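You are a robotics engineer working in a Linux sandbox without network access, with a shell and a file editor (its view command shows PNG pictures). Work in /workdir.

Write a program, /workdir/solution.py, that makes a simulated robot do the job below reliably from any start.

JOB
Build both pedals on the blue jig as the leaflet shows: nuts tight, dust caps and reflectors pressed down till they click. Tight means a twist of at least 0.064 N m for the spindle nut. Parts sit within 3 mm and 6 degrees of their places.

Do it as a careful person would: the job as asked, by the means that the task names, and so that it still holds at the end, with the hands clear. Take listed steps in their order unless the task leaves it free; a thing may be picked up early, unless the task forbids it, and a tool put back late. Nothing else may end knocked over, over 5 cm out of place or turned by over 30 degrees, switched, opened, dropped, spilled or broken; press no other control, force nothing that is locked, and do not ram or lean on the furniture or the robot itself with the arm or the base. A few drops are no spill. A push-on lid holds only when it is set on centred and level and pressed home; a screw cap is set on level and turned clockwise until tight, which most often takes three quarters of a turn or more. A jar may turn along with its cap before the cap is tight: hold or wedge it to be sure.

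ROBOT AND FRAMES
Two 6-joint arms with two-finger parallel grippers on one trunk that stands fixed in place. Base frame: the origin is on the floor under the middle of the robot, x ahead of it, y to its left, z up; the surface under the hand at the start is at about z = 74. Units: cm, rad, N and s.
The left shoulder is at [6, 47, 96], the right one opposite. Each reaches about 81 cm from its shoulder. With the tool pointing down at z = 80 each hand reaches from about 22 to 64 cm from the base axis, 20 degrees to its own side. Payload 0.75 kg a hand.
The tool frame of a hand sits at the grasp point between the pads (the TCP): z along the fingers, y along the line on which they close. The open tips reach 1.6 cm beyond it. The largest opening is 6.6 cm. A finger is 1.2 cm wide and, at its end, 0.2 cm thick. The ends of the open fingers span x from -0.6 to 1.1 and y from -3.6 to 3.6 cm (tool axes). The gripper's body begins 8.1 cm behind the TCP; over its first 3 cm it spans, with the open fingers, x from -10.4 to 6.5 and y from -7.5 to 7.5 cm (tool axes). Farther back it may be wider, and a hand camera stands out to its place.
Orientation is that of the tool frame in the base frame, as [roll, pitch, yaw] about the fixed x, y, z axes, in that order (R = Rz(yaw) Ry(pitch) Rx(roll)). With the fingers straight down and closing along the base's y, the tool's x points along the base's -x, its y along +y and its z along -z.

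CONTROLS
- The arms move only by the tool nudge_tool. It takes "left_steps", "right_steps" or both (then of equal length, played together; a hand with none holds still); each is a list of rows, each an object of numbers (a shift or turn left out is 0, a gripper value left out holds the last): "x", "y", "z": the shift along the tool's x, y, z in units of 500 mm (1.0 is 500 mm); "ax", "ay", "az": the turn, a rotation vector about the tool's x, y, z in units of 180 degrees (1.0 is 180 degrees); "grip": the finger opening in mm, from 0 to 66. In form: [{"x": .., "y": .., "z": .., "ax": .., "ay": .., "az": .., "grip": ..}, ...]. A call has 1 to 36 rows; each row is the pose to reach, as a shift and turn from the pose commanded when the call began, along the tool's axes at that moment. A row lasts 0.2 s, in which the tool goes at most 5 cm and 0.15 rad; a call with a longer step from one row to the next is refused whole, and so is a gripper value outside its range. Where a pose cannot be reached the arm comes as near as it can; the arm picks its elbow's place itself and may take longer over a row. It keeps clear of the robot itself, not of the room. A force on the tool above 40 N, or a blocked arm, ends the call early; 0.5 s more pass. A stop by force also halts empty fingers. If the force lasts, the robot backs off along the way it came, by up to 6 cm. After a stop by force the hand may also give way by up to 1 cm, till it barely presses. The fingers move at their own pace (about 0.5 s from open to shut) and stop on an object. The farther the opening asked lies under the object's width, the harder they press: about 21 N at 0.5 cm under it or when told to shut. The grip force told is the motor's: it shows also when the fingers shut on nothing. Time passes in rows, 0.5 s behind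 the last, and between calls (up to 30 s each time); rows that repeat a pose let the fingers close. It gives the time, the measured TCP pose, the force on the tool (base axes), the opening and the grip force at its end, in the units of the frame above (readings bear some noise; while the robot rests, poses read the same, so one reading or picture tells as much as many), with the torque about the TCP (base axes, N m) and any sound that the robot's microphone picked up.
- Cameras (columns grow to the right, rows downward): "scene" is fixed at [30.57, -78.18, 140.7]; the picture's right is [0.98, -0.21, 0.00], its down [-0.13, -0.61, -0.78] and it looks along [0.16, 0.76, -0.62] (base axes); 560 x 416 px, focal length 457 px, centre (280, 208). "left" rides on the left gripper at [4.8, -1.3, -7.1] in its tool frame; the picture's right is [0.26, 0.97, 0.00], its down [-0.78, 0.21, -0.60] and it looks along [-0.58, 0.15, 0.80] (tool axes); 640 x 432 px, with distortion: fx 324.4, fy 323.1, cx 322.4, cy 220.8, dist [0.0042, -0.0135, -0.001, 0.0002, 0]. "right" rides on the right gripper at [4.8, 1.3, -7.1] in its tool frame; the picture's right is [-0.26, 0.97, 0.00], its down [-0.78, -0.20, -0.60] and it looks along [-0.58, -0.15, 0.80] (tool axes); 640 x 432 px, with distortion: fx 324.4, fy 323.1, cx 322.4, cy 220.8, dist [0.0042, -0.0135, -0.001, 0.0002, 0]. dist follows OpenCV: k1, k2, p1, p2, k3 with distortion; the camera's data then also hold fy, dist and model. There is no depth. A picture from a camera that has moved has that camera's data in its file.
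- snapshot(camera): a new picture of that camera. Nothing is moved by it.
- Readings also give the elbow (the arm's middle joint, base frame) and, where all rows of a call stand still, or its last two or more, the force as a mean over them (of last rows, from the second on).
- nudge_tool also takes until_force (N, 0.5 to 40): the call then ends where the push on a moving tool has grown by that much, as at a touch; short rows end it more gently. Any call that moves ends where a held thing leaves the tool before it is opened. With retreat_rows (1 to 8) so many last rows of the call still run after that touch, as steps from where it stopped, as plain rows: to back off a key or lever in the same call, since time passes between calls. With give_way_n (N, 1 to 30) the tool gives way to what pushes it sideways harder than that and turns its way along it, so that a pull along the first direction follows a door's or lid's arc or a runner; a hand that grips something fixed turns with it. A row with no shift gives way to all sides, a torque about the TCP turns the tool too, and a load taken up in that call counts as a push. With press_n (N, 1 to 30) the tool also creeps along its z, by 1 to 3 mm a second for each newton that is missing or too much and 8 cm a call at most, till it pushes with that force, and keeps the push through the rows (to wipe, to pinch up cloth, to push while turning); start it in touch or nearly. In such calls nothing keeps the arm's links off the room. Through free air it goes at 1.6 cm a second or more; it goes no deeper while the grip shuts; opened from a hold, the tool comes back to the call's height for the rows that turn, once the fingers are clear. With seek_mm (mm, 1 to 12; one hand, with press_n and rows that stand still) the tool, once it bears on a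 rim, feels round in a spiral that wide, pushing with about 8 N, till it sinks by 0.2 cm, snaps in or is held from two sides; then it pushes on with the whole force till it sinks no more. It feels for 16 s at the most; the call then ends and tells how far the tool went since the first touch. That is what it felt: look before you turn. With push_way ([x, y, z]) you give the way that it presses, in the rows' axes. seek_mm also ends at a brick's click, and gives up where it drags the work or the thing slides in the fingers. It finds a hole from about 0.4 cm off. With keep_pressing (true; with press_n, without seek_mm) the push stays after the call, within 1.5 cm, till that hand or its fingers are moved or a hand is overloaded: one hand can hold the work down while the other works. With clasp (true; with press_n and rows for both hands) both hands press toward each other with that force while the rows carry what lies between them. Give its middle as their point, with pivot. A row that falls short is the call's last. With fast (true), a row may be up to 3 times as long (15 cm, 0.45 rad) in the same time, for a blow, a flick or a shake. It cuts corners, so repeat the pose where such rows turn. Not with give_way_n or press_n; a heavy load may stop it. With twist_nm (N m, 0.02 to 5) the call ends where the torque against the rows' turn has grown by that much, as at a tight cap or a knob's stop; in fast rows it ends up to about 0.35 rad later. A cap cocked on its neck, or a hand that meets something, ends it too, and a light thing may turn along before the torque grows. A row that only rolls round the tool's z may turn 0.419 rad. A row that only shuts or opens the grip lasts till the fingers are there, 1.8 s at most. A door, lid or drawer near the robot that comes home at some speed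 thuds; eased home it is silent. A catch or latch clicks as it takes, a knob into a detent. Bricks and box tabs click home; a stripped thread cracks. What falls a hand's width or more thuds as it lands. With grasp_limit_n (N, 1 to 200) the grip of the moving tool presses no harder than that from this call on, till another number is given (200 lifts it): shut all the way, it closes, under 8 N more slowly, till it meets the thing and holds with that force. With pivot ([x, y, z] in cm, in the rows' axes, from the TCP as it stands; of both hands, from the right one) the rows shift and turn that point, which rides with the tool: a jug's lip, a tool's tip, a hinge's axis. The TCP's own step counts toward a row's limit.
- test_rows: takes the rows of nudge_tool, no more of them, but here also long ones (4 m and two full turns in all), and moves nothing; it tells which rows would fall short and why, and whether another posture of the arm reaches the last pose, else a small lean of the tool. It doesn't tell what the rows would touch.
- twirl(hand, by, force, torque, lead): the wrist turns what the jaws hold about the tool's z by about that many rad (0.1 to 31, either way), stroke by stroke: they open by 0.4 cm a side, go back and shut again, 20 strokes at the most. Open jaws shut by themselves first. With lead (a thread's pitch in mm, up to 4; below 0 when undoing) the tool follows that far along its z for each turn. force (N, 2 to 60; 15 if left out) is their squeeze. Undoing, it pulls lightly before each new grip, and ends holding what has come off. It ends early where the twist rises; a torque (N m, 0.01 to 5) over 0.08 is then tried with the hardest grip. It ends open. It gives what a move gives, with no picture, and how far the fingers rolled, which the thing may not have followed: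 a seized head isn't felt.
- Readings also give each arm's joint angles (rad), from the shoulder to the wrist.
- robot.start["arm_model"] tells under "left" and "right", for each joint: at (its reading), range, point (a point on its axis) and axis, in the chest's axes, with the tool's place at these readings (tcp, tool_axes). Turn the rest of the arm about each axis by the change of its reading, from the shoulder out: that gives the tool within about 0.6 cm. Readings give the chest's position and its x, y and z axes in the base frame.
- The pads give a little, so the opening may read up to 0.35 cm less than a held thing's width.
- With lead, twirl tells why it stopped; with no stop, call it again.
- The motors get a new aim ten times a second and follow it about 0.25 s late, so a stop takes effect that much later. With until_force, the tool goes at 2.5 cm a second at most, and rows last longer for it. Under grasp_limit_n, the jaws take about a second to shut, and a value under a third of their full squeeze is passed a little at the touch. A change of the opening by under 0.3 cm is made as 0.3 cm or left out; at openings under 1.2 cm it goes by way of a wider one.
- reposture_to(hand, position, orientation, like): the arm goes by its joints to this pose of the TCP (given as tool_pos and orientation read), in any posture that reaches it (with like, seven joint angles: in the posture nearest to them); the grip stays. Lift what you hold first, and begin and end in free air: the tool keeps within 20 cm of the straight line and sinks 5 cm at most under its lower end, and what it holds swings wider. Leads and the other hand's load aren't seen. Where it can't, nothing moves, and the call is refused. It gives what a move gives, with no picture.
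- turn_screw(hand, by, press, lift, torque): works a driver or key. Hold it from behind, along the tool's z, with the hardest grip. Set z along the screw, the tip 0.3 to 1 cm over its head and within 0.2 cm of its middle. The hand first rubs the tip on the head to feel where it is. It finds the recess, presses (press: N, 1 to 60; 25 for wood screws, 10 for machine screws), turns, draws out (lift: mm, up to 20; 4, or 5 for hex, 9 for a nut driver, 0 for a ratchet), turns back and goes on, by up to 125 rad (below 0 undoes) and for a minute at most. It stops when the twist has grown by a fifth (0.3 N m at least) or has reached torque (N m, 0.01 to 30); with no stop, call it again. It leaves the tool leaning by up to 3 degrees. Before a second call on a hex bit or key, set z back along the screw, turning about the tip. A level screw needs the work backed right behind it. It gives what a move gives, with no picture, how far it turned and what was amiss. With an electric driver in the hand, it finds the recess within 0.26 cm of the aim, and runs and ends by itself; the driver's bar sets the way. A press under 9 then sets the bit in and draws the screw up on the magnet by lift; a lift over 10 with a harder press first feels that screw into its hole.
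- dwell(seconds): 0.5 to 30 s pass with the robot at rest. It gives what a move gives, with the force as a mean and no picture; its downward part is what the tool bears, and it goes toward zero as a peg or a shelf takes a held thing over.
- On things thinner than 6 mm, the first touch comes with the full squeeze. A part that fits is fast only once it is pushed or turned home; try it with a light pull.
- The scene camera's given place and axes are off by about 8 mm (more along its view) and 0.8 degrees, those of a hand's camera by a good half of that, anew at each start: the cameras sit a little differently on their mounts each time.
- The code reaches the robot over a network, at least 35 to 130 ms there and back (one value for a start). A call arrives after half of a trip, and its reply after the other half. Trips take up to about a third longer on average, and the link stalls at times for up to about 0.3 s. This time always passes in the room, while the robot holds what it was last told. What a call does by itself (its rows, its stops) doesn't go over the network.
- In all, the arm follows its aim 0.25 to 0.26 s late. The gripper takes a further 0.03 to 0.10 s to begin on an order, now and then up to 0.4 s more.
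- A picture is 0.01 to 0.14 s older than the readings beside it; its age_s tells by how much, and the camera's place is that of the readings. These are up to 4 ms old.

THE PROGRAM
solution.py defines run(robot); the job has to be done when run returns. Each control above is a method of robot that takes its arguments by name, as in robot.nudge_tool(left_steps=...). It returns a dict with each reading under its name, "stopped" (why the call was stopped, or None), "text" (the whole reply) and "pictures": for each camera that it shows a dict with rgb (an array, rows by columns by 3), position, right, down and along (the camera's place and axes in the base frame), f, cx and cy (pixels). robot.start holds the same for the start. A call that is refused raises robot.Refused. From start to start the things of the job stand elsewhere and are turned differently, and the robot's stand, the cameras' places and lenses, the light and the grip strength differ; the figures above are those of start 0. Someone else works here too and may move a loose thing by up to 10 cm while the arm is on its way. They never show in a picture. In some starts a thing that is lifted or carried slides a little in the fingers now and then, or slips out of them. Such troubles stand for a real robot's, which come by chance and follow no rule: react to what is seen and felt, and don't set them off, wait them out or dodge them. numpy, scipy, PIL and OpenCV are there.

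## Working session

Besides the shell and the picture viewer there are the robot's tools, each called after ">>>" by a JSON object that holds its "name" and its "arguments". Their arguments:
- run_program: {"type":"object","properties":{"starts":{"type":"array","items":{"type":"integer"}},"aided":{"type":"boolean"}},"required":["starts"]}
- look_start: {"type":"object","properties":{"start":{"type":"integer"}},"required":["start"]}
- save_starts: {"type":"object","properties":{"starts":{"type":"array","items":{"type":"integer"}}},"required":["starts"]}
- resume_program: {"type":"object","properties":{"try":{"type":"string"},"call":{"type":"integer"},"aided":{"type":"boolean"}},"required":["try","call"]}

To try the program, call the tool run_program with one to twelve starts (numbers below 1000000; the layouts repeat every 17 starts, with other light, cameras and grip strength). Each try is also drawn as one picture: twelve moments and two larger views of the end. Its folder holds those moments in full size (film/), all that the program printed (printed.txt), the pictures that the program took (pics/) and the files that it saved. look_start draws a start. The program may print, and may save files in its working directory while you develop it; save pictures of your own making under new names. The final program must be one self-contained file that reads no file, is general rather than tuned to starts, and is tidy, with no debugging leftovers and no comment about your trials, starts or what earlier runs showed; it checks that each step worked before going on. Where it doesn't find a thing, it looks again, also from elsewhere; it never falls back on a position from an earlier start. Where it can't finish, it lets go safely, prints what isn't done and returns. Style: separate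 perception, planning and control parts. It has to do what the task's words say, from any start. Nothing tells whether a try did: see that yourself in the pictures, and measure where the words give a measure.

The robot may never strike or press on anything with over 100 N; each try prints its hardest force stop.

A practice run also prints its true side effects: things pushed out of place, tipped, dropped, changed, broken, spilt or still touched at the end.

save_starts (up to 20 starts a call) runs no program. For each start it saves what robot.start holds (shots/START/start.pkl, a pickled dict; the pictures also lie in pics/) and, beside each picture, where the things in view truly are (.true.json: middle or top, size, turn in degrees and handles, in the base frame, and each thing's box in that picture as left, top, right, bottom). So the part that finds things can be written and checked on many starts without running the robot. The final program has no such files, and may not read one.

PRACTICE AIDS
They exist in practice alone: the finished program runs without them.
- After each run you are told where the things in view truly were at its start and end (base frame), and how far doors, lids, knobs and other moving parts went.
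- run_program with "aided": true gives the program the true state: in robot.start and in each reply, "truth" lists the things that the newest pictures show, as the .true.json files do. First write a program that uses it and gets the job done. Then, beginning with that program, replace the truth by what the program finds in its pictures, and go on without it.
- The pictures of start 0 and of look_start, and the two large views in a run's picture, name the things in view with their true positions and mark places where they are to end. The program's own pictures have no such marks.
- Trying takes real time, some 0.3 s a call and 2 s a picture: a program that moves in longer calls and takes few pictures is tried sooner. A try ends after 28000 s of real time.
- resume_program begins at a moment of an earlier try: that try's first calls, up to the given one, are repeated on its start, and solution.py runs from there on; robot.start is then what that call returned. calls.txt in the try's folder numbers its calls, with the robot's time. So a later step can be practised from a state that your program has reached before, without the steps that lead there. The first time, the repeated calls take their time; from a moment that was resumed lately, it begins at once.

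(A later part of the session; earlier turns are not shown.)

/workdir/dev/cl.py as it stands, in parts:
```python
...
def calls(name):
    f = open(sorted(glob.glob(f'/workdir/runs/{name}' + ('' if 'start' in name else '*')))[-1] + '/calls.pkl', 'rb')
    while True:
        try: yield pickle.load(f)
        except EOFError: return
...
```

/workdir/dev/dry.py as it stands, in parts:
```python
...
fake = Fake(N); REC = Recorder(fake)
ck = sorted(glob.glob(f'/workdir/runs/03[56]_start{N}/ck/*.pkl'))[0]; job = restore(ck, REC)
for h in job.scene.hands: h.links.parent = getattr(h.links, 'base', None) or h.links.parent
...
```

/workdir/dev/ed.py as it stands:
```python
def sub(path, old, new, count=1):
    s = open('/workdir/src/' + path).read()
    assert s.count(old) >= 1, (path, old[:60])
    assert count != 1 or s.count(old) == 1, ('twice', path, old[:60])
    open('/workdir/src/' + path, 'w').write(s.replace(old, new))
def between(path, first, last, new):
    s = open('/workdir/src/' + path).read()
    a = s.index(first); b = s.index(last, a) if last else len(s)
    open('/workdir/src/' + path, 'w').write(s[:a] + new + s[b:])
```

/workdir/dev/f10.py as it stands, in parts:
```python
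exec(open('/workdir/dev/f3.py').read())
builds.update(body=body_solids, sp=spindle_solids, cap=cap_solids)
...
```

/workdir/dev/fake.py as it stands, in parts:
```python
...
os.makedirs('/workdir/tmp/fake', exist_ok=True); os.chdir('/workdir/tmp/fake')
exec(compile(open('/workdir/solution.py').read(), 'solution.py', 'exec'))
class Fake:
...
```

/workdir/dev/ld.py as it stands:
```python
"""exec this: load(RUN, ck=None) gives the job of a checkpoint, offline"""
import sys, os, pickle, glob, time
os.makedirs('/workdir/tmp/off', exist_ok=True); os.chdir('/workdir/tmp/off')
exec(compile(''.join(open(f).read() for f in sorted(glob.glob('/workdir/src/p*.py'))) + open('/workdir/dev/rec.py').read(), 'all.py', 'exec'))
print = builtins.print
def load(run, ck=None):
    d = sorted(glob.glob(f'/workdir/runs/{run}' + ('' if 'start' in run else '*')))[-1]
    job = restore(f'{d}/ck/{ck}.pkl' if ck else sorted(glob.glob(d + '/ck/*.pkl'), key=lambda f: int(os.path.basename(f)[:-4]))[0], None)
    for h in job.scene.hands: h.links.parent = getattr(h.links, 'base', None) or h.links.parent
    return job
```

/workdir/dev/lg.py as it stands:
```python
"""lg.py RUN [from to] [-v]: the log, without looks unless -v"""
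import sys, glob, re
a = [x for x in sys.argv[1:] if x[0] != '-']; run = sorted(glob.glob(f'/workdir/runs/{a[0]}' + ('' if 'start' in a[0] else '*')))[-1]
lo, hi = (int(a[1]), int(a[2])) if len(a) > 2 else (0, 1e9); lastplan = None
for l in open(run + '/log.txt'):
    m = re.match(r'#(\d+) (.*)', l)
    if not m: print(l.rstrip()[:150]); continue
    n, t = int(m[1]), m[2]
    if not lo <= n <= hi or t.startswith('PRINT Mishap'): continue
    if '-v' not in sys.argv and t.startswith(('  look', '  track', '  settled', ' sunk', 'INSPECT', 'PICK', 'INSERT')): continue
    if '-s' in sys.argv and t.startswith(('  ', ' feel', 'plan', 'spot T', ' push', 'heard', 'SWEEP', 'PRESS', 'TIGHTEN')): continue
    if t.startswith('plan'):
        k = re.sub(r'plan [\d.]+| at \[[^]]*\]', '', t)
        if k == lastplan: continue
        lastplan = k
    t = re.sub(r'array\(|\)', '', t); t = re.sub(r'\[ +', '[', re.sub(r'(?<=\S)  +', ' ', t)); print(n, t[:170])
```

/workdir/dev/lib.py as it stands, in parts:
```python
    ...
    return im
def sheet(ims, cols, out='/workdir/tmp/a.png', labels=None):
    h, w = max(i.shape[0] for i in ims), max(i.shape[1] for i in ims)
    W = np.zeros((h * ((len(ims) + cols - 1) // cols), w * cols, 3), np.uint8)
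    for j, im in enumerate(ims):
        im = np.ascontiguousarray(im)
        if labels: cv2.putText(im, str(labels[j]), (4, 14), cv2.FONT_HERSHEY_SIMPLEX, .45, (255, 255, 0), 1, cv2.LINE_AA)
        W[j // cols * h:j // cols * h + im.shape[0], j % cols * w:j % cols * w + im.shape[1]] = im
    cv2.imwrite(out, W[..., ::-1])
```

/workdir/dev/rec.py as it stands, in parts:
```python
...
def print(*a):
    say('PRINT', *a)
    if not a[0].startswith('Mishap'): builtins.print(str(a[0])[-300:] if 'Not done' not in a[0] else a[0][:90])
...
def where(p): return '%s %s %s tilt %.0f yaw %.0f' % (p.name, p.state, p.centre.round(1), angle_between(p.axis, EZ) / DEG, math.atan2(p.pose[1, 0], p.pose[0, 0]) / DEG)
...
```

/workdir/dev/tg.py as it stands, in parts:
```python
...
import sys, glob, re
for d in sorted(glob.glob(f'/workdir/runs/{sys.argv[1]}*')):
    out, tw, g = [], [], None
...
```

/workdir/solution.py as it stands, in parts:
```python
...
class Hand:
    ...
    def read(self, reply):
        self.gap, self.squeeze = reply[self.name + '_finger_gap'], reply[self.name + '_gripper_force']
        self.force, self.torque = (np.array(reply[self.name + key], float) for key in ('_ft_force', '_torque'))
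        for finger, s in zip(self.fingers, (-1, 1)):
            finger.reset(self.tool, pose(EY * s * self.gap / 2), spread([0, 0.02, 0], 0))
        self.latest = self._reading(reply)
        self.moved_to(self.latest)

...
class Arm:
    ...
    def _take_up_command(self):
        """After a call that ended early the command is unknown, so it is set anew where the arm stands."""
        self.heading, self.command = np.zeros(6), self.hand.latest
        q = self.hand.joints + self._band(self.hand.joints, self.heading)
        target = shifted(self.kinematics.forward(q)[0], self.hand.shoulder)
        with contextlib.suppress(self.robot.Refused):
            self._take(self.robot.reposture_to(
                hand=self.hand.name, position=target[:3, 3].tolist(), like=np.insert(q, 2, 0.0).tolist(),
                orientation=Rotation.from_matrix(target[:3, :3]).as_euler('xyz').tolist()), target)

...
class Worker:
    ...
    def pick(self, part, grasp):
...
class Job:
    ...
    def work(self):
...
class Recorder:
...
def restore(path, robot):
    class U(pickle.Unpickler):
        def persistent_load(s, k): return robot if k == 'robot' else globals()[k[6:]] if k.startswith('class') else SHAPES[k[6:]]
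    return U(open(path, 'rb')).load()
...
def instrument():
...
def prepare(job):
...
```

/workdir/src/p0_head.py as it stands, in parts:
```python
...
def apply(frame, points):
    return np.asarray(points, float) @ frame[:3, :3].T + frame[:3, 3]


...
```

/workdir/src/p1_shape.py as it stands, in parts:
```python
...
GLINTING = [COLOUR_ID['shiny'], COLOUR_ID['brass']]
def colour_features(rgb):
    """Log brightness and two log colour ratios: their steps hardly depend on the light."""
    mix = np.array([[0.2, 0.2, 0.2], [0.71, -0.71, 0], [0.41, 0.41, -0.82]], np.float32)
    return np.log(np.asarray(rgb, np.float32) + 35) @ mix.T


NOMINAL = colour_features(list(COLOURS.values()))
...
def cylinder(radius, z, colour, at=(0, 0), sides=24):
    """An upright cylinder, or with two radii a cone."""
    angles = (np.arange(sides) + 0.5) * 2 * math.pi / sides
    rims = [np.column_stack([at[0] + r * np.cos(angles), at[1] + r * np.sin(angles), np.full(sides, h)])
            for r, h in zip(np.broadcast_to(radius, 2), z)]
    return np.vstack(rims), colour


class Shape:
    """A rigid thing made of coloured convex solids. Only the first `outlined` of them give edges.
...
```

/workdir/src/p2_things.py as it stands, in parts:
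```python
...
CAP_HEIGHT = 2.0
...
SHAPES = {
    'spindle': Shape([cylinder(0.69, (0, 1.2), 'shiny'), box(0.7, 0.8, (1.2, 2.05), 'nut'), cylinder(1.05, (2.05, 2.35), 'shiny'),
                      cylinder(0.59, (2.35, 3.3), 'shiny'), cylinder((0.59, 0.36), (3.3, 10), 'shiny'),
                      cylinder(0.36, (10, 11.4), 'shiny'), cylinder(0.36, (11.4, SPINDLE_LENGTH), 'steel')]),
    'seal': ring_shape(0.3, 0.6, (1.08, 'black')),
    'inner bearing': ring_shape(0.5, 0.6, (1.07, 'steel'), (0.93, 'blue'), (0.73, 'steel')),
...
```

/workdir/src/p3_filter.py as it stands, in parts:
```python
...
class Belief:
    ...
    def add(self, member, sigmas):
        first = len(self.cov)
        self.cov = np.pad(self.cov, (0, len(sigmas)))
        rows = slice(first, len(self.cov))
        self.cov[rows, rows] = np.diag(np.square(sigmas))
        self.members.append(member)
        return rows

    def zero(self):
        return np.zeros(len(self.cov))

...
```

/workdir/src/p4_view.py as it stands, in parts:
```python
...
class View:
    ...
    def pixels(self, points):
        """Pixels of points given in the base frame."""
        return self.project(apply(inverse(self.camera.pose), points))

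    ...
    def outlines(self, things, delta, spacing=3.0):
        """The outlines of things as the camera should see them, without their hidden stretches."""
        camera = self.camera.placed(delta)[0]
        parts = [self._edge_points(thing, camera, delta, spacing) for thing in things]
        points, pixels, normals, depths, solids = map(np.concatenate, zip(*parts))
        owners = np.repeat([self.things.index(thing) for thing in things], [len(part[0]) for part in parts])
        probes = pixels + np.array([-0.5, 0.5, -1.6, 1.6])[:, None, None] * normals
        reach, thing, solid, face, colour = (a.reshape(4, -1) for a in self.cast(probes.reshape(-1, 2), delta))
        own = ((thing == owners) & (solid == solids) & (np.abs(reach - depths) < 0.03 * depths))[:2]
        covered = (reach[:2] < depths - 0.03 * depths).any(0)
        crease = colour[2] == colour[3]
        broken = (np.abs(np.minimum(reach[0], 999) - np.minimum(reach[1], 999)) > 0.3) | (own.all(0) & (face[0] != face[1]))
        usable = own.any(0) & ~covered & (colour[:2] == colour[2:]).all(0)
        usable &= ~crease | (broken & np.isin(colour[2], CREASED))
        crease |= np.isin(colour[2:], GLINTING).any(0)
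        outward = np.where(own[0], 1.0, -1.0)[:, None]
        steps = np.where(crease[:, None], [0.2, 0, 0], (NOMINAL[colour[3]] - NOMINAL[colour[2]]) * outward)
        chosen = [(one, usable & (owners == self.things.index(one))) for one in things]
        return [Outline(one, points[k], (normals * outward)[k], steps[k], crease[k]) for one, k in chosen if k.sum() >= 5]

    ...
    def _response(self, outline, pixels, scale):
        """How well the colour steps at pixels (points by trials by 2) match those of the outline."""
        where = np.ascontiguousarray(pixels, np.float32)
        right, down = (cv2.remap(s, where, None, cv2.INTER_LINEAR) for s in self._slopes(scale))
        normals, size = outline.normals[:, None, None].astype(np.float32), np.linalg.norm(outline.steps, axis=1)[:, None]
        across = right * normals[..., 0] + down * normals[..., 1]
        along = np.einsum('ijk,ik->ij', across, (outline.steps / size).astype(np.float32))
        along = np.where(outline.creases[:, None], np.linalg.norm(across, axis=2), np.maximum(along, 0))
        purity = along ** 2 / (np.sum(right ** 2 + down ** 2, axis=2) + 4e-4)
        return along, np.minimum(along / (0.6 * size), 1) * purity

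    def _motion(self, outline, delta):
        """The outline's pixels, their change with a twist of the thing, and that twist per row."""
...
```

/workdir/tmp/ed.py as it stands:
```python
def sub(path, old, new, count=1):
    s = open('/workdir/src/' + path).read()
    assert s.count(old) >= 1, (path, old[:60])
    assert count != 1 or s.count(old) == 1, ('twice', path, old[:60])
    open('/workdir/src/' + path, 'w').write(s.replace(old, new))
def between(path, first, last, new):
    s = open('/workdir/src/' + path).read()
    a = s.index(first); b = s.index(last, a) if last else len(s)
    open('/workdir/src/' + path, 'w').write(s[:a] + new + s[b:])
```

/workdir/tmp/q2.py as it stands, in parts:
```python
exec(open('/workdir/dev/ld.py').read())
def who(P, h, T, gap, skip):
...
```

```bash
cd /workdir; cat > dev/vs.py <<'EOF'
"""vs.py RUN cols scale [S/][r]N[:x,y,w,h] ...   (S/ switches to another start; 'r' = no overlay; N snaps to the nearest earlier picture)"""
import sys, cv2, numpy as np, glob, os
if os.path.exists('/workdir/tmp/a.png'): os.remove('/workdir/tmp/a.png')
run = sorted(glob.glob(f'/workdir/runs/{sys.argv[1]}' + ('' if 'start' in sys.argv[1] else '*')))[-1]; cols, sc = int(sys.argv[2]), float(sys.argv[3]); ims = []; crop = None
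for a in sys.argv[4:]:
    if '/' in a: s, a = a.split('/'); run = run.split('_start')[0] + '_start' + s
    n, *c = a.split(':'); crop = list(map(int, c[0].split(','))) if c and c[0] else None if c else crop
    k = max(int(os.path.basename(f)[:-4]) for f in glob.glob(run + '/v/*.npy') if int(os.path.basename(f)[:-4]) <= int(n.lstrip('r')))
    im = cv2.imread(f"{run}/v/{k}.jpg"); im = ((im / 255.) ** .72 * 255).astype(np.uint8); x, y, w, h = crop or (0, 0, 640, 432)
    im = cv2.resize(im[y:y + h, x:x + w], None, fx=sc, fy=sc, interpolation=cv2.INTER_CUBIC if sc > 1 else cv2.INTER_AREA)
    if n[0] != 'r':
        for p in np.load(f'{run}/v/{k}.npy'): cv2.circle(im, tuple((((p - [x, y] + .5) * sc - .5) * 16).clip(-9e4, 9e4).astype(int).tolist()), 10 if sc > 1 else 6, (0, 255, 255), -1, cv2.LINE_AA, 4)
    cv2.putText(im, str(k), (3, 13), 0, .45, (0, 0, 255), 1, 16); ims.append(im)
h, w = max(i.shape[0] for i in ims), max(i.shape[1] for i in ims)
W = np.zeros((h * ((len(ims) + cols - 1) // cols), w * cols, 3), np.uint8)
for j, im in enumerate(ims): W[j // cols * h:j // cols * h + im.shape[0], j % cols * w:j % cols * w + im.shape[1]] = im
cv2.imwrite('/workdir/tmp/a.png', W)
EOF
python dev/vs.py 040_start9 4 0.52 1021 1025 1109 1122 890 914 3/1056 1059; grep "body" runs/040_start9/log.txt | awk -F'#' '{print $2}' | awk '$1>530 && $1<920' | cut -c1-110 | head -32
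```

```text
534   track body 0.62/123 body built [53.8  7.8 82.2] tilt 0 yaw 90
537   track body 0.62/145 body built [53.7  7.8 82.4] tilt 1 yaw 90
541   track body 0.69/255 body built [53.8  7.8 82.2] tilt 0 yaw 90
543   track body 0.83/487 body built [53.8  7.8 82.2] tilt 0 yaw 90
545   track body 0.83/554 body built [53.8  7.8 82.2] tilt 0 yaw 90
571   track body 0.70/378 body built [53.8  7.8 82.2] tilt 0 yaw 86
590   track body 0.69/407 body built [53.8  7.8 82.2] tilt 0 yaw 86
607   track body 0.64/516 body built [53.8  7.8 82.2] tilt 0 yaw 71
624   track body 0.69/568 body built [53.8  7.9 82.2] tilt 0 yaw 65
643   track body 0.73/626 body built [53.8  7.9 82.2] tilt 0 yaw 51
660   track body 0.75/679 body built [53.8  7.9 82.2] tilt 0 yaw 35
680   track body 0.78/683 body built [53.8  7.9 82.2] tilt 0 yaw 18
707   track body 0.78/636 body built [53.8  7.9 82.2] tilt 0 yaw 11
714   track body 0.74/654 body built [53.8  7.9 82.2] tilt 0 yaw 12
722   track body 0.74/650 body built [53.8  7.9 82.2] tilt 0 yaw 11
740   track body 0.75/649 body built [53.8  7.9 82.2] tilt 0 yaw 7
780   track body 0.71/89 body built [53.8 -5.7 82.2] tilt 0 yaw 89
784   track body 0.68/130 body built [53.8 -5.7 82.2] tilt 0 yaw 89
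786   track body 0.61/143 body built [53.9 -5.6 82.2] tilt 1 yaw 88
788   track body 0.60/141 body built [53.9 -5.7 82.7] tilt 0 yaw 88
792   track body 0.75/241 body built [53.8 -5.7 82.2] tilt 0 yaw 88
794   track body 0.77/463 body built [53.9 -5.7 82.2] tilt 0 yaw 88
796   track body 0.74/516 body built [53.9 -5.7 82.2] tilt 0 yaw 88
816   track body 0.78/723 body built [53.9 -5.7 82.2] tilt 0 yaw 72
837   track body 0.80/658 body built [53.9 -5.7 82.2] tilt 0 yaw 58
862   track body 0.75/581 body built [53.9 -5.7 82.2] tilt 0 yaw 39
885   track body 0.65/416 body built [53.9 -5.7 82.2] tilt 0 yaw 20
914   track body 0.14/237 body built [53.9 -5.7 82.2] tilt 0 yaw 20
```

View /workdir/tmp/a.png

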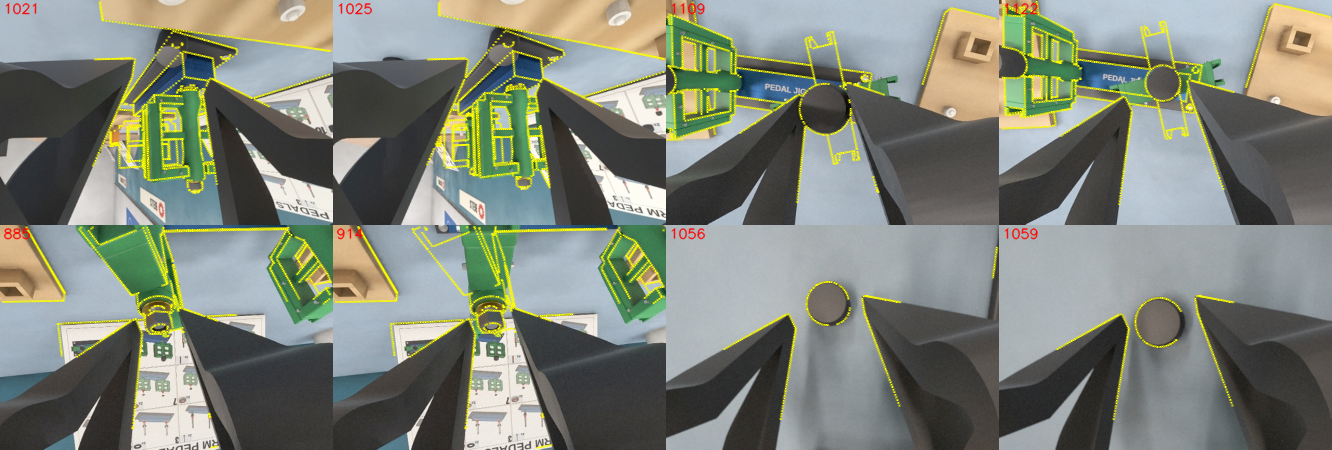

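```bash
cd /workdir; ls runs/040_start0/pics | grep png | sed -n '1,12p;100,104p' | tr '\n' ' '; grep snapshot runs/040_start0/calls.txt | sed -n '1,9p;97,101p' | tr '\n' ';'; ls -la runs/040_start0/ck | head -5; python - <<'EOF'
import pickle
f=open('/workdir/runs/040_start0/calls.pkl','rb')
for i in range(4):
    c=pickle.load(f)
print(c[0],c[1],c[2],c[3])
EOF
cat runs/040_start0/pics/005_left.json | head -c 700
```

```text
000_left.png 000_right.png 000_scene.png 005_left.png 008_left.png 010_left.png 012_left.png 015_left.png 017_left.png 021_right.png 024_right.png 026_right.png 414_right.png 426_right.png 430_right.png 433_right.png 439_right.png 4 8.9 s snapshot;6 11.4 s snapshot;8 13.6 s snapshot;10 15.9 s snapshot;12 18.1 s snapshot;14 20.3 s snapshot;17 26.2 s snapshot;19 28.7 s snapshot;21 30.9 s snapshot;372 528.3 s snapshot;383 543.3 s snapshot;387 548.5 s snapshot;390 555.1 s snapshot;395 563.1 s snapshot;total 11332
drwxr-xr-x 2 agent agent   4096 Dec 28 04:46 .
drwxr-xr-x 6 agent agent   4096 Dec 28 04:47 ..
-rw-r--r-- 1 agent agent 606954 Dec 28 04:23 105.pkl
-rw-r--r-- 1 agent agent 607229 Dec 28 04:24 150.pkl
4 snapshot {'camera': 'left'} {'stopped': None, 'taken': '', 'pictures': {'left': {'position': array([ 46.68,  46.43, 106.03]), 'right': array([-0.8561, -0.4995,  0.1326]), 'down': array([-0.5   ,  0.8654,  0.0329]), 'along': array([-0.1312, -0.0381, -0.9907]), 'f': 324.4, 'cx': 322.4, 'cy': 220.8, 'fy': 323.1, 'dist': array([ 0.0042, -0.0135, -0.001 ,  0.0002,  0.    ]), 'model': 'radial', 'age_s': 0.013}}}
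{"position": [46.68, 46.43, 106.03], "right": [-0.8561, -0.4995, 0.1326], "down": [-0.5, 0.8654, 0.0329], "along": [-0.1312, -0.0381, -0.9907], "f": 324.4, "cx": 322.4, "cy": 220.8, "fy": 323.1, "dist": [0.0042, -0.0135, -0.001, 0.0002, 0], "model": "radial", "age_s": 0.013}
```

```bash
cd /workdir; cat > dev/rp.py <<'EOF'
"""rp.py RUN_startK [from_ck]: replays a run with its own code and dumps every single-part fit to tmp/fits/RUN/N_k.pkl"""
import sys, os, glob, pickle, copy, cv2
run = '/workdir/runs/' + sys.argv[1]; out = '/workdir/tmp/fits/' + sys.argv[1]; os.makedirs(out, exist_ok=True); os.chdir(out)
exec(compile(open(run + '/solution.py').read(), 'solution.py', 'exec'))
calls = {}; f = open(run + '/calls.pkl', 'rb')
while True:
    try: c = pickle.load(f); calls[c[0]] = c
    except EOFError: break
pngs = sorted((p for p in glob.glob(run + '/pics/*.png') if not os.path.basename(p).startswith('000')), key=lambda p: int(os.path.basename(p).split('_')[0]))
shots = dict(zip([n for n, c in calls.items() if c[1] == 'snapshot'], pngs))
class Refused(Exception): pass
class Replay:
    Refused, start = Refused, None
    def __getattr__(s, name):
        if name.startswith('__'): raise AttributeError(name)
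        def call(**kw):
            n = REC.count + 1
            if n not in calls: raise Halt
            if calls[n][1] != name:
                if name == 'reposture_to': raise Refused
                builtins.print('diverged at', n, name, calls[n][1]); raise Halt
            r = copy.deepcopy(calls[n][3])
            for p in r['pictures'].values(): p['rgb'] = cv2.imread(shots[n])[..., ::-1].copy()
            return r
        return call
first = int(sys.argv[2]) if len(sys.argv) > 2 else min(int(os.path.basename(p)[:-4]) for p in glob.glob(run + '/ck/*.pkl'))
REC = Recorder(Replay(), first); job = restore(f'{run}/ck/{first}.pkl', REC)
draw = checkpoint = lambda *a: None
instrument(); depth = [0]; k = [0]
def wrap_(cls, name, pick):
    inner = getattr(cls, name)
    def f(*a, **kw):
        v = pick(a, kw) if not depth[0] else None
        if v is not None:
            import io
            class P(_P):
                def persistent_id(s, o):
                    if isinstance(o, np.ndarray) and o.shape[:2] == (432, 640): return 'image'
                    return super().persistent_id(o)
            b = io.BytesIO(); P(b).dump((job, a, kw))
        depth[0] += v is not None
        try: r = inner(*a, **kw)
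        finally: depth[0] -= v is not None
        if v is not None:
            view, part = v; k[0] += 1
            pickle.dump(dict(blob=b.getvalue(), method=name, png=shots[view.number], result=r, count=view.count, after=part.pose, caller=sys._getframe(1).f_code.co_name, state=part.state),
                        open('%d_%d_%s.pkl' % (view.number, k[0], part.name.replace(' ', '')), 'wb'))
        return r
    setattr(cls, name, f)
wrap_(View, 'track', lambda a, kw: (a[0], a[1]))
wrap_(View, 'fit', lambda a, kw: (a[0], a[1][0]) if len(a[1]) == 1 and isinstance(a[1][0], Part) and getattr(a[0], 'number', 0) in shots else None)
wrap_(Scene, 'spot', lambda a, kw: (a[2][0], a[1]) if len(a[2]) == 1 else None)
if 'prepare' in globals(): prepare(job)
try: job.work()
except Halt: pass
builtins.print(sys.argv[1], 'replayed to', REC.count)
EOF
export OMP_NUM_THREADS=1; (printf '%s\n' 040_start9 040_start0 040_start3 040_start1 040_start5 040_start7 | timeout 570 xargs -P2 -I{} python dev/rp.py {} 2>&1 | grep -v "^Mishap" | tail -20); ls tmp/fits/* | wc -l
```

```text
Traceback (most recent call last):
  File "/workdir/dev/rp.py", line 5, in <module>
    calls = {}; f = open(run + '/calls.pkl', 'rb')
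                         ~~~~^~~~~~~~~~~~~~
TypeError: unsupported operand type(s) for +: 'function' and 'str'
Traceback (most recent call last):
  File "/workdir/dev/rp.py", line 5, in <module>
    calls = {}; f = open(run + '/calls.pkl', 'rb')
                         ~~~~^~~~~~~~~~~~~~
TypeError: unsupported operand type(s) for +: 'function' and 'str'
Traceback (most recent call last):
  File "/workdir/dev/rp.py", line 5, in <module>
    calls = {}; f = open(run + '/calls.pkl', 'rb')
                         ~~~~^~~~~~~~~~~~~~
TypeError: unsupported operand type(s) for +: 'function' and 'str'
Traceback (most recent call last):
  File "/workdir/dev/rp.py", line 5, in <module>
    calls = {}; f = open(run + '/calls.pkl', 'rb')
                         ~~~~^~~~~~~~~~~~~~
TypeError: unsupported operand type(s) for +: 'function' and 'str'
17
```

```bash
cd /workdir; sed -i "s/^run = '/RUN = '/; s/open(run + /open(RUN + /g; s/glob(run + /glob(RUN + /g; s/{run}/{RUN}/g" dev/rp.py; export OMP_NUM_THREADS=1; (printf '%s\n' 040_start9 040_start0 040_start3 040_start1 040_start5 040_start7 | xargs -P2 -I{} python dev/rp.py {} > tmp/rp.out 2>&1 &) ; sleep 200; cat tmp/rp.out | tail; ls tmp/fits/* | wc -l
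```

```text
040_start0 replayed to 890
567
```

```bash
cd /workdir; python dev/lg.py 040_start3 1075 1350 | grep -v "^[0-9]*  *grip" | cut -c1-130
```

```text
1078 plan 0.3 right final pt [0. 0. 1.1] skew 0 way 0 az 109 lean -34 at [41.1 -6.8 78.7] -> az 60 lean -33 at [53.8 -10.7 88.4]
1084  feel [-1.18 0.19] h 12.89 up 0.02 F [-6.2 -2.8 -0.2]
1087  feel [-0.02 -0.01] h 11.41 up 0.02 F [0.1 -0.1 5.2]
1091 PRESS right
1097  push 3 True [1.76 -1.42 2.14] F [-2.3 -1.2 9.5] gap 0.0
1098  push 16.0 True [1.81 -1.32 1.98] F [0.7 -0.4 10.5] gap 0.0
1099 heard snap
1099  push 24.0 True [1.54 -1.62 0.92] F [2.4 0.2 8.6] gap 0.0
1100 == BUILD the left pedal's reflector t=1725 cpu=289
1100 plan 1.2 left final pt [0. 0. 5.7] skew 0 way 0 az 20 lean 48 at [53. 36.7 82.1] -> az -15 lean 48 at [52.3 -0.7 88.4]
1120 plan 0.7 left final pt [0. 0. 5.7] skew 0 way 0 az 22 lean 49 at [52.7 36.5 84.8] -> az -14 lean 47 at [52.3 -0.7 88.4]
1126  feel [-0.06 -2.03] h 9.15 up 0.00 F [5.9 -6.6 0.2]
1129  feel [0.36 -0.28] h 8.36 up 0.01 F [0.2 -0.9 3.6]
1134  feel [-0.77 -0.45] h 8.32 up 0.02 F [-0.3 -2. 6.2]
1139  feel [0.16 0.71] h 8.34 up 0.00 F [1. -1.9 5.6]
1143  feel [-0.6 -0.6] h 8.34 up 0.00 F [0.6 -3.2 3.6]
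1148  feel [-0.44 -0.55] h 8.33 up -0.00 F [1. -1.1 3.6]
1168  feel [-1.29 0.66] h 3.47 up -0.01 F [1.4 -1.7 2.5]
1172 PRESS left
1178  push 3 True [4.17 5.83 -2.34] F [0.8 -0.7 1.3] gap 0.0
1180 heard snap
1180  push 16.0 True [0.75 2.44 -1.77] F [-2.4 2.5 4.5] gap 0.0
1181 == BUILD the left pedal's reflector t=1834 cpu=306
1181 plan 0.7 left final pt [0. 0. 5.7] skew 0 way 0 az 22 lean 42 at [55. 31.3 82.2] -> az -20 lean 42 at [54.9 7.5 88.4]
1183 plan 0.7 left final pt [0. 0. 5.7] skew 0 way 0 az 20 lean 42 at [55. 31.2 82.2] -> az -20 lean 42 at [54.9 7.5 88.4]
1200 plan 0.4 left final pt [0. 0. 5.7] skew 0 way 0 az 21 lean 43 at [54.8 31.2 84.8] -> az -23 lean 40 at [55.1 7.4 88.5]
1206  feel [-0.12 -0.36] h 8.75 up 0.00 F [-0.1 -0.7 1.7]
1208  feel [3.52 4.29] h 8.17 up 0.00 F [0.5 -1.2 3.9]
1220  feel [-0.44 0.87] h 3.38 up -0.01 F [1.1 -0.2 2.2]
1224 PRESS left
1230 heard snap
1230  push 3 True [1. 0.5 -1.15] F [1.8 -0.4 3.4] gap 0.0
1231 == BUILD the right pedal's reflector t=1894 cpu=315
1231 plan 1.7 right final pt [0. 0. 5.7] skew 0 way 0 az 4 lean 36 at [51.5 -32.1 82.2] -> az 8 lean 36 at [53.1 -6.1 88.5]
1234 plan 1.6 right final pt [0. 0. 5.7] skew 0 way 0 az 3 lean 36 at [51.4 -32.1 82.2] -> az 8 lean 36 at [53.1 -6.1 88.5]
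1249 plan 0.9 right final pt [0. 0. 5.7] skew 0 way 0 az 4 lean 36 at [51.2 -32. 84.7] -> az 6 lean 35 at [53.1 -6.1 88.4]
1255  feel [0.19 -0.69] h 9.05 up 0.01 F [0.3 0.6 1.7]
1268  feel [-0.4 0.07] h 3.57 up 0.00 F [2.3 1.5 3.2]
1272 PRESS right
1278  push 3 True [-1.63 0.27 0.9 ] F [-0.1 2. 5.4] gap 0.0
1279 heard snap
1279  push 16.0 True [-1.73 0.24 -0.9 ] F [-1.9 0.6 6.2] gap 0.0
1280 == BUILD the right pedal's reflector t=1960 cpu=326
1280 plan 1.8 right final pt [0. 0. 5.7] skew 0 way 0 az 3 lean 30 at [51.9 -37.9 82.3] -> az 7 lean 30 at [54.4 -14.6 88.5]
1282 plan 1.8 right final pt [0. 0. 5.7] skew 0 way 0 az 2 lean 30 at [51.8 -37.8 82.3] -> az 7 lean 30 at [54.4 -14.6 88.5]
1299 plan 1.2 right final pt [0. 0. 5.7] skew 0 way 0 az 4 lean 30 at [51.7 -37.8 84.8] -> az 6 lean 29 at [54.4 -14.6 88.5]
1305  feel [-0.15 -1.19] h 8.72 up -0.01 F [0.9 0.5 1.7]
1312  feel [-0.68 -0.1 ] h 3.48 up -0.01 F [-0.2 0.7 6.2]
1316 PRESS right
1322  push 3 True [-0.17 -1.05 0.45] F [-0.9 -2.2 6.1] gap 0.0
1323 heard snap
1323  push 16.0 True [-0.01 -1.78 -1.25] F [0.8 -2.3 8.2] gap 0.0
1328 SWEEP right
1336 swept by 18 body built [53.9 3.2 82.2] tilt 0 yaw -92
1338 SWEEP right
1347 swept by -9 body built [54.1 -10.3 82.2] tilt 0 yaw 93
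1347 END t=2075 cpu=349
1348 PRINT Both pedals are built.
```

```bash
cd /workdir; cat tmp/rp.out; python - <<'EOF'
import cv2, json, numpy as np
im=cv2.imread('runs/040_start7/pics/000_scene.png'); c=json.load(open('runs/040_start7/pics/000_scene.json'))
R=np.array([c['right'],c['down'],c['along']]); S=1.6
im=cv2.resize(((im/255.)**.6*255).astype(np.uint8),None,fx=S,fy=S)
def P(p):
    l=R@(np.array(p,float)-c['position']); return tuple(int(v*S) for v in (l[:2]/l[2]*c['f']+[c['cx'],c['cy']]))
for x,z,col in ((16,74,(0,255,255)),(16,84,(0,0,255)),(12,84,(255,0,0)),(12,90,(0,255,0))):
    cv2.line(im,P((x,-30,z)),P((x,56,z)),col,1)
cv2.circle(im,P((6,47,96)),4,(0,0,255),-1)
cv2.imwrite('tmp/a.png',im[:, :600])
EOF
```

```text
040_start0 replayed to 890
040_start9 replayed to 1128
```

View /workdir/tmp/a.png

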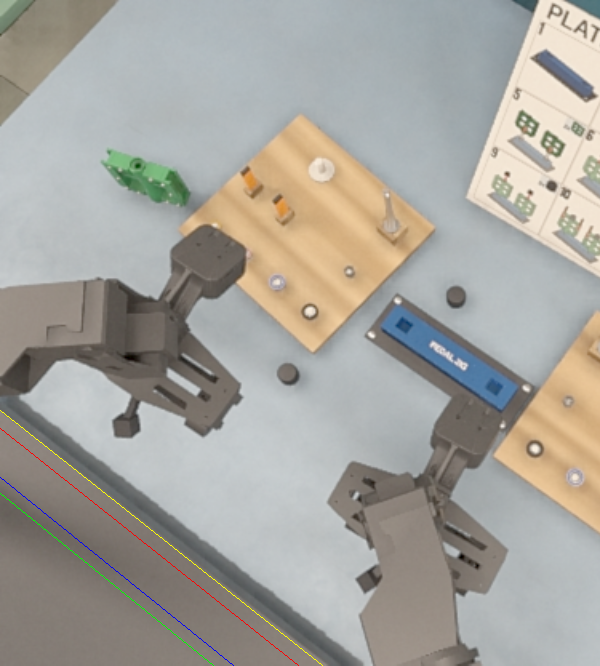

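```bash
cd /workdir; cat > dev/fe.py <<'EOF'
"""exec: case(path) -> (rec, job, args, kw) with the current src code"""
exec(open('/workdir/dev/ld.py').read())
import io
def case(path):
    rec = pickle.load(open(path, 'rb'))
    class U(pickle.Unpickler):
        def persistent_load(s, k): return None if k in ('robot', 'image') else globals()[k[6:]] if k.startswith('class') else SHAPES[k[6:]]
    job, a, kw = U(io.BytesIO(rec['blob'])).load()
    view = a[2][0] if rec['method'] == 'spot' else a[0]
    part = a[1][0] if rec['method'] == 'fit' else a[1]
    view.rgb = cv2.imread(rec['png'])[..., ::-1].copy(); view.features = colour_features(view.rgb); view.slopes = {}
    for k in ('free', 'classes'): view.__dict__.pop(k, None)
    return rec, job, view, part, a, kw
def cases(pattern='*', runs='*'):
    return sorted(glob.glob(f'/workdir/tmp/fits/{runs}/*_{pattern}.pkl'), key=lambda p: (p.split('/')[-2], int(p.split('/')[-1].split('_')[1])))
def tile(view, part, size=110, scale=1.5, text='', dots=True):
    c = view.pixels(apply(part.pose, part.shape.middle)); r = max(size / 2, 1.25 * part.shape.radius * 324 / np.linalg.norm(part.centre - view.camera.position)); s = size * scale / 2 / r
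    M = np.array([[s, 0, -s * (c[0] - r)], [0, s, -s * (c[1] - r)]]); im = cv2.warpAffine(((view.rgb[..., ::-1] / 255.) ** .72 * 255).astype(np.uint8), M, (int(size * scale),) * 2, flags=cv2.INTER_CUBIC)
    z = view.belief.zero()
    if dots and part in view.things:
        for o in view.outlines([part], z, 4.0):
            for p, cr in zip(view._motion(o, z)[0], o.creases): cv2.circle(im, tuple(((M[:, :2] @ p + M[:, 2]) * 16).astype(int).tolist()), 11, (255, 255, 0) if cr else (0, 255, 255), -1, 16, 4)
    cv2.putText(im, text, (2, 11), 0, .38, (0, 0, 255), 1, 16); return im
def sheet(ims, cols=8):
    ims = ims + [ims[0] * 0] * (-len(ims) % cols); cv2.imwrite('/workdir/tmp/a.png', np.vstack([np.hstack(ims[i:i + cols]) for i in range(0, len(ims), cols)]))
EOF
cat > dev/f1.py <<'EOF'
"""old supports by part and caller"""
import glob, pickle, collections, numpy as np
G = collections.defaultdict(list)
for p in glob.glob('/workdir/tmp/fits/*/*_*_*.pkl'):
    r = pickle.load(open(p, 'rb'))
    if r['method'] != 'spot' and r['count'] > 12: G[p.split('_')[-1][:-4], r['caller'], r['state']].append(r['result'])
for k, v in sorted(G.items()): print('%-14s %-12s %-6s n=%3d' % (*k, len(v)), np.percentile(v, [0, 10, 50, 90]).round(2), 'under .45: %d' % np.sum(np.array(v) < .45))
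EOF
sleep 420; cat tmp/rp.out; python dev/f1.py
```

```text
040_start0 replayed to 890
040_start9 replayed to 1128
040_start3 replayed to 1347
040_start1 replayed to 1938
040_start5 replayed to 585
body           _leave       built  n= 11 [0.61 0.69 0.74 0.87] under .45: 0
body           _sight       free   n= 35 [0.56 0.6  0.69 0.83] under .45: 0
body           check_loose  free   n= 22 [0.61 0.66 0.79 0.9 ] under .45: 0
body           look         built  n=420 [0.01 0.6  0.73 0.86] under .45: 17
body           look         held   n= 74 [0.51 0.59 0.67 0.76] under .45: 0
cap            _leave       built  n=  7 [0.15 0.18 0.84 0.9 ] under .45: 2
cap            _sight       free   n= 27 [0.33 0.52 0.77 0.93] under .45: 2
cap            check_loose  free   n= 19 [0.54 0.77 0.91 0.95] under .45: 0
cap            look         held   n= 49 [0.17 0.27 0.69 0.75] under .45: 9
innerbearing   _leave       built  n= 12 [0.84 0.85 0.88 0.95] under .45: 0
innerbearing   _sight       free   n= 48 [0.63 0.67 0.71 0.74] under .45: 0
innerbearing   look         held   n= 61 [0.64 0.67 0.75 0.86] under .45: 0
nut            _leave       built  n=  7 [0.74 0.76 0.83 0.84] under .45: 0
nut            _sight       free   n= 62 [0.14 0.25 0.59 0.73] under .45: 14
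nut            look         held   n= 74 [0.51 0.62 0.72 0.86] under .45: 0
outerbearing   _leave       built  n=  9 [0.54 0.87 0.96 0.96] under .45: 0
outerbearing   _sight       free   n= 40 [0.84 0.87 0.9  0.94] under .45: 0
outerbearing   look         held   n= 68 [0.87 0.89 0.93 0.96] under .45: 0
reflector      _leave       built  n=  8 [0.53 0.59 0.65 0.79] under .45: 0
reflector      _sight       free   n= 32 [0.76 0.79 0.87 0.91] under .45: 0
reflector      look         held   n= 48 [0.42 0.54 0.77 0.86] under .45: 2
seal           _leave       built  n= 12 [0.86 0.87 0.9  0.92] under .45: 0
seal           _sight       free   n= 48 [0.83 0.89 0.93 0.96] under .45: 0
seal           look         held   n= 61 [0.46 0.58 0.69 0.83] under .45: 0
spindle        _leave       built  n= 12 [0.66 0.7  0.78 0.85] under .45: 0
spindle        _sight       free   n= 54 [0.43 0.6  0.74 0.81] under .45: 1
spindle        look         held   n=102 [0.48 0.62 0.74 0.81] under .45: 0
washer         _leave       built  n=  9 [0.62 0.66 0.78 0.8 ] under .45: 0
washer         _sight       free   n= 40 [0.83 0.85 0.87 0.9 ] under .45: 0
washer         look         held   n= 66 [0.72 0.76 0.83 0.87] under .45: 0
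```

```bash
cd /workdir; cat > dev/f2.py <<'EOF'
"""f2.py PATTERN [max_old] : re-runs the weakest fits with the current code and draws them"""
exec(open('/workdir/dev/fe.py').read())
top = float(sys.argv[2]) if len(sys.argv) > 2 else .5; ims = []
todo = [p for pat in sys.argv[1].split(',') for p in cases(pat) if (r := pickle.load(open(p, 'rb')))['method'] != 'spot' and r['result'] < top and r['count'] > 12]
for p in todo[::max(1, math.ceil(len(todo) / 32))]:
    rec, job, view, part, a, kw = case(p); r = getattr(view, rec['method'])(*a[1:], **kw)
    ims.append(tile(view, part, 80, 2.0, '%s/%s %.2f>%.2f' % (p.split('/')[-2][9:], p.split('/')[-1].split('_')[0], rec['result'], r)))
sheet(ims)
EOF
OMP_NUM_THREADS=1 python dev/f2.py nut,cap,spindle,reflector,seal 0.47
```

```text
(no output)
```

View /workdir/tmp/a.png

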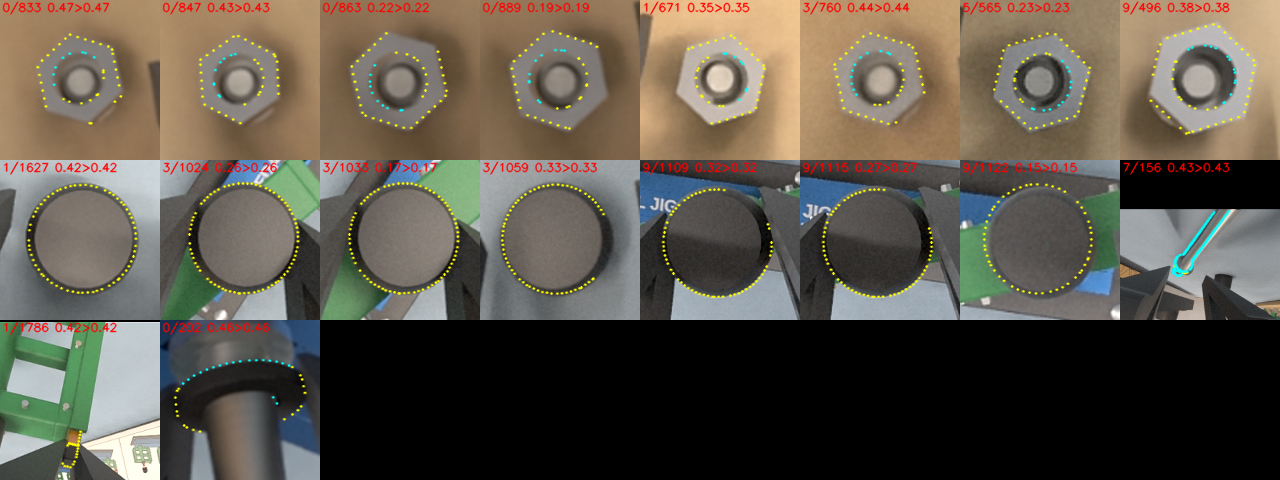

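```bash
cd /workdir; python - <<'EOF'
import json,glob
seen={}
for f in glob.glob('shots/[0-3]/*.true.json')+glob.glob('shots/[0-3]/pics/*.true.json'):
    d=json.load(open(f)); d=d if isinstance(d,list) else d.get('things',d)
    for t in d:
        seen.setdefault(t['name'],set()).add(str(t.get('size')))
for k,v in seen.items(): print(k,v)
EOF
grep -h "grip 0 gap" runs/040_start*/log.txt | awk '{g=$5; if (g>1.5||g<1.2) c[sprintf("%.2f",g)]++} END {for (k in c) print k, c[k]}' | sort -n | tr '\n' ';'; python dev/vs.py 040_start3 4 2 r1024:240,110,160,150 r1059 9/r1122 1/r1627
```

```text
pedal spindle {'[2.1, 2.1, 12.6]'}
dust seal {'[2.2, 2.1, 0.3]'}
inner bearing {'[2.1, 2.0, 0.5]'}
pedal body {'[9.5, 2.5, 8.8]'}
outer bearing {'[1.6, 1.5, 0.5]'}
spindle washer {'[1.6, 1.6, 0.2]'}
spindle nut {'[1.3, 1.5, 0.6]'}
dust cap {'[2.6, 2.6, 2.0]'}
pedal reflector {'[0.5, 1.4, 6.2]'}
0.00 31;0.38 7;1.05 2;1.06 1;1.07 1;1.08 6;1.09 3;1.90 2;1.91 1;1.92 2;1.93 1;1.95 4;1.97 2;1.99 2;2.01 1;2.02 2;2.03 2;2.04 5;2.07 4;2.11 2;2.13 3;2.15 2;2.16 1;2.38 1;2.46 1;2.48 1;2.49 1;2.52 3;2.54 2;
```

View /workdir/tmp/a.png

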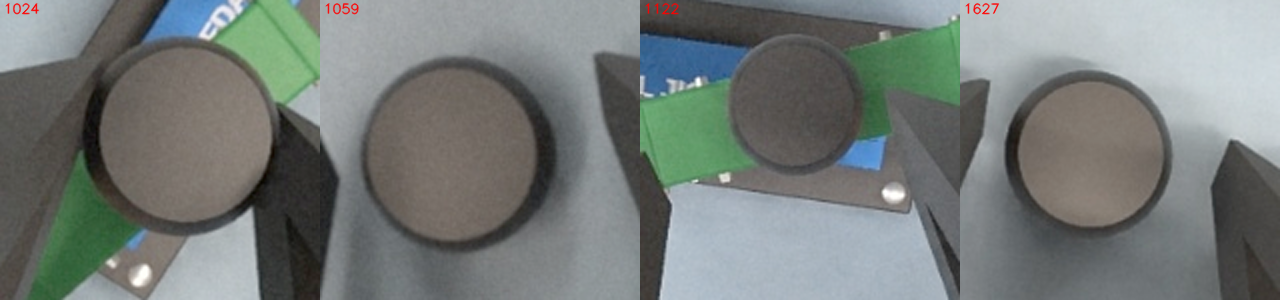

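```bash
cd /workdir/dev; python - <<'EOF'
from ed import *
sub('p4_view', """        along = np.einsum('ijk,ik->ij', across, (outline.steps / size).astype(np.float32))
        along = np.where(outline.creases[:, None], np.linalg.norm(across, axis=2), np.maximum(along, 0))
""", """        along = np.einsum('ijk,ik->ij', across, (outline.steps / size).astype(np.float32))
        hue = np.linalg.norm(outline.steps[:, 1:], axis=1, keepdims=True) + 1e-6
        tint = np.einsum('ijk,ik->ij', across[..., 1:], (outline.steps[:, 1:] / hue).astype(np.float32))
        shaded = np.hypot(tint, across[..., 0]) * np.clip(tint / (0.3 * hue), 0, 1) * (hue > 0.2)
        along = np.where(outline.creases[:, None], np.linalg.norm(across, axis=2), np.maximum(along, shaded))
""")
sub('p4_view', '''match those of the outline."""''', '''match those of the outline.
        Where the hue changes as it should, shade may make either side the brighter one."""''')
sub('p4_view', """        crease |= np.isin(colour[2:], GLINTING).any(0)
        outward = np.where(own[0], 1.0, -1.0)[:, None]
        steps = np.where(crease[:, None], [0.2, 0, 0], (NOMINAL[colour[3]] - NOMINAL[colour[2]]) * outward)
""", """        outward, steps = np.where(own[0], 1.0, -1.0)[:, None], NOMINAL[colour[3]] - NOMINAL[colour[2]]
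        crease |= np.isin(colour[2:], GLINTING).any(0) | (np.linalg.norm(steps, axis=1) < 0.15)
        steps = np.where(crease[:, None], [0.2, 0, 0], steps * outward)
""")
EOF
cat > f3.py <<'EOF'
exec(open('/workdir/dev/fe.py').read())
todo = [p for p in cases('cap') if (r := pickle.load(open(p, 'rb')))['method'] != 'spot' and r['count'] > 12][::3]
def ev(name, shape):
    SHAPES['cap'] = shape; out = []
    for p in todo:
        rec, job, view, part, a, kw = case(p); out.append(getattr(view, rec['method'])(*a[1:], **kw))
    print(name, np.percentile(out, [0, 10, 25, 50, 90]), np.mean(out).round(3), flush=True)
for R, z, r in ((1.25, 1.75, 1.03), (1.3, 1.75, 1.1), (1.3, 1.85, 1.15), (1.3, 1.6, 1.15), (1.33, 1.8, 1.15)):
    ev((R, z, r), Shape([cylinder(R, (0, z), 'black'), cylinder((R, r), (z, CAP_HEIGHT), 'black'), cylinder(1.03, (-0.003, 1.8), 'hollow')], outlined=2, bore='blind'))
for R, z, r, t in ((1.3, 1.8, 1.15, 1.145), (1.3, 1.8, 1.1, 1.095), (1.3, 1.8, 1.2, 1.195)):
    ev((R, z, r, t), Shape([cylinder(R, (0, z), 'black'), cylinder((R, r), (z, CAP_HEIGHT), 'black'), cylinder(t, (1.9, CAP_HEIGHT + .003), 'shiny'), cylinder(1.03, (-0.003, 1.8), 'hollow')], outlined=3, bore='blind'))
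EOF
OMP_NUM_THREADS=1 python f3.py
```

```text
(1.25, 1.75, 1.03) [0.17 0.36 0.67 0.74 0.92] 0.71
(1.3, 1.75, 1.1) [0.12 0.3  0.68 0.75 0.96] 0.734
(1.3, 1.85, 1.15) [0.15 0.3  0.63 0.75 0.96] 0.718
(1.3, 1.6, 1.15) [0.15 0.31 0.71 0.77 0.96] 0.749
(1.33, 1.8, 1.15) [0.12 0.25 0.57 0.76 0.93] 0.679
(1.3, 1.8, 1.15, 1.145) [0.39 0.44 0.62 0.73 0.92] 0.72
(1.3, 1.8, 1.1, 1.095) [0.34 0.46 0.65 0.76 0.94] 0.74
(1.3, 1.8, 1.2, 1.195) [0.34 0.42 0.56 0.66 0.86] 0.664Traceback (most recent call last):
  File "<stdin>", line 2, in <module>
  File "/workdir/dev/ed.py", line 2, in sub
    s = open('/workdir/src/' + path).read()
        ~~~~^^^^^^^^^^^^^^^^^^^^^^^^
FileNotFoundError: [Errno 2] No such file or directory: '/workdir/src/p4_view'
```

```bash
cd /workdir/dev; cat ed.py; sed -i "s#'/workdir/src/' + path#'/workdir/src/' + path.removesuffix('.py') + '.py'#g" ed.py; python - <<'EOF'
from ed import *
sub('p4_view', """        along = np.einsum('ijk,ik->ij', across, (outline.steps / size).astype(np.float32))
        along = np.where(outline.creases[:, None], np.linalg.norm(across, axis=2), np.maximum(along, 0))
""", """        along = np.einsum('ijk,ik->ij', across, (outline.steps / size).astype(np.float32))
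        hue = np.linalg.norm(outline.steps[:, 1:], axis=1, keepdims=True) + 1e-6
        tint = np.einsum('ijk,ik->ij', across[..., 1:], (outline.steps[:, 1:] / hue).astype(np.float32))
        shaded = np.hypot(tint, across[..., 0]) * np.clip(tint / (0.3 * hue), 0, 1) * (hue > 0.2)
        along = np.where(outline.creases[:, None], np.linalg.norm(across, axis=2), np.maximum(along, shaded))
""")
sub('p4_view', '''match those of the outline."""''', '''match those of the outline.
        Where the hue changes as it should, shade may make either side the brighter one."""''')
sub('p4_view', """        crease |= np.isin(colour[2:], GLINTING).any(0)
        outward = np.where(own[0], 1.0, -1.0)[:, None]
        steps = np.where(crease[:, None], [0.2, 0, 0], (NOMINAL[colour[3]] - NOMINAL[colour[2]]) * outward)
""", """        outward, steps = np.where(own[0], 1.0, -1.0)[:, None], NOMINAL[colour[3]] - NOMINAL[colour[2]]
        crease |= np.isin(colour[2:], GLINTING).any(0) | (np.linalg.norm(steps, axis=1) < 0.15)
        steps = np.where(crease[:, None], [0.2, 0, 0], steps * outward)
""")
EOF
python - <<'EOF'
s=open('/workdir/dev/f3.py').read()
s=s.replace("((1.25, 1.75, 1.03), (1.3, 1.75, 1.1), (1.3, 1.85, 1.15), (1.3, 1.6, 1.15), (1.33, 1.8, 1.15))","((1.3, 1.6, 1.15), (1.3, 1.4, 1.1))").replace("((1.3, 1.8, 1.15, 1.145), (1.3, 1.8, 1.1, 1.095), (1.3, 1.8, 1.2, 1.195))","((1.3, 1.8, 1.1, 1.095), (1.3, 1.65, 1.1, 1.095),(1.3, 1.5, 1.1, 1.095), (1.3, 1.65, 1.05, 1.045), (1.28, 1.65, 1.08, 1.075))")
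open('/workdir/dev/f3.py','w').write(s)
EOF
OMP_NUM_THREADS=1 python f3.py
```

```text
def sub(path, old, new, count=1):
    s = open('/workdir/src/' + path).read()
    assert s.count(old) >= 1, (path, old[:60])
    assert count != 1 or s.count(old) == 1, ('twice', path, old[:60])
    open('/workdir/src/' + path, 'w').write(s.replace(old, new))
def between(path, first, last, new):
    s = open('/workdir/src/' + path).read()
    a = s.index(first); b = s.index(last, a) if last else len(s)
    open('/workdir/src/' + path, 'w').write(s[:a] + new + s[b:])
(1.3, 1.6, 1.15) [0.22 0.47 0.8  0.91 0.96] 0.827
(1.3, 1.4, 1.1) [0.2  0.49 0.77 0.86 0.92] 0.792
(1.3, 1.8, 1.1, 1.095) [0.21 0.56 0.74 0.87 0.94] 0.794
(1.3, 1.65, 1.1, 1.095) [0.41 0.7  0.79 0.89 0.96] 0.849
(1.3, 1.5, 1.1, 1.095) [0.42 0.68 0.79 0.89 0.95] 0.839
(1.3, 1.65, 1.05, 1.045) [0.4  0.64 0.75 0.82 0.92] 0.795
(1.28, 1.65, 1.08, 1.075) [0.4  0.67 0.86 0.9  0.94] 0.859
```

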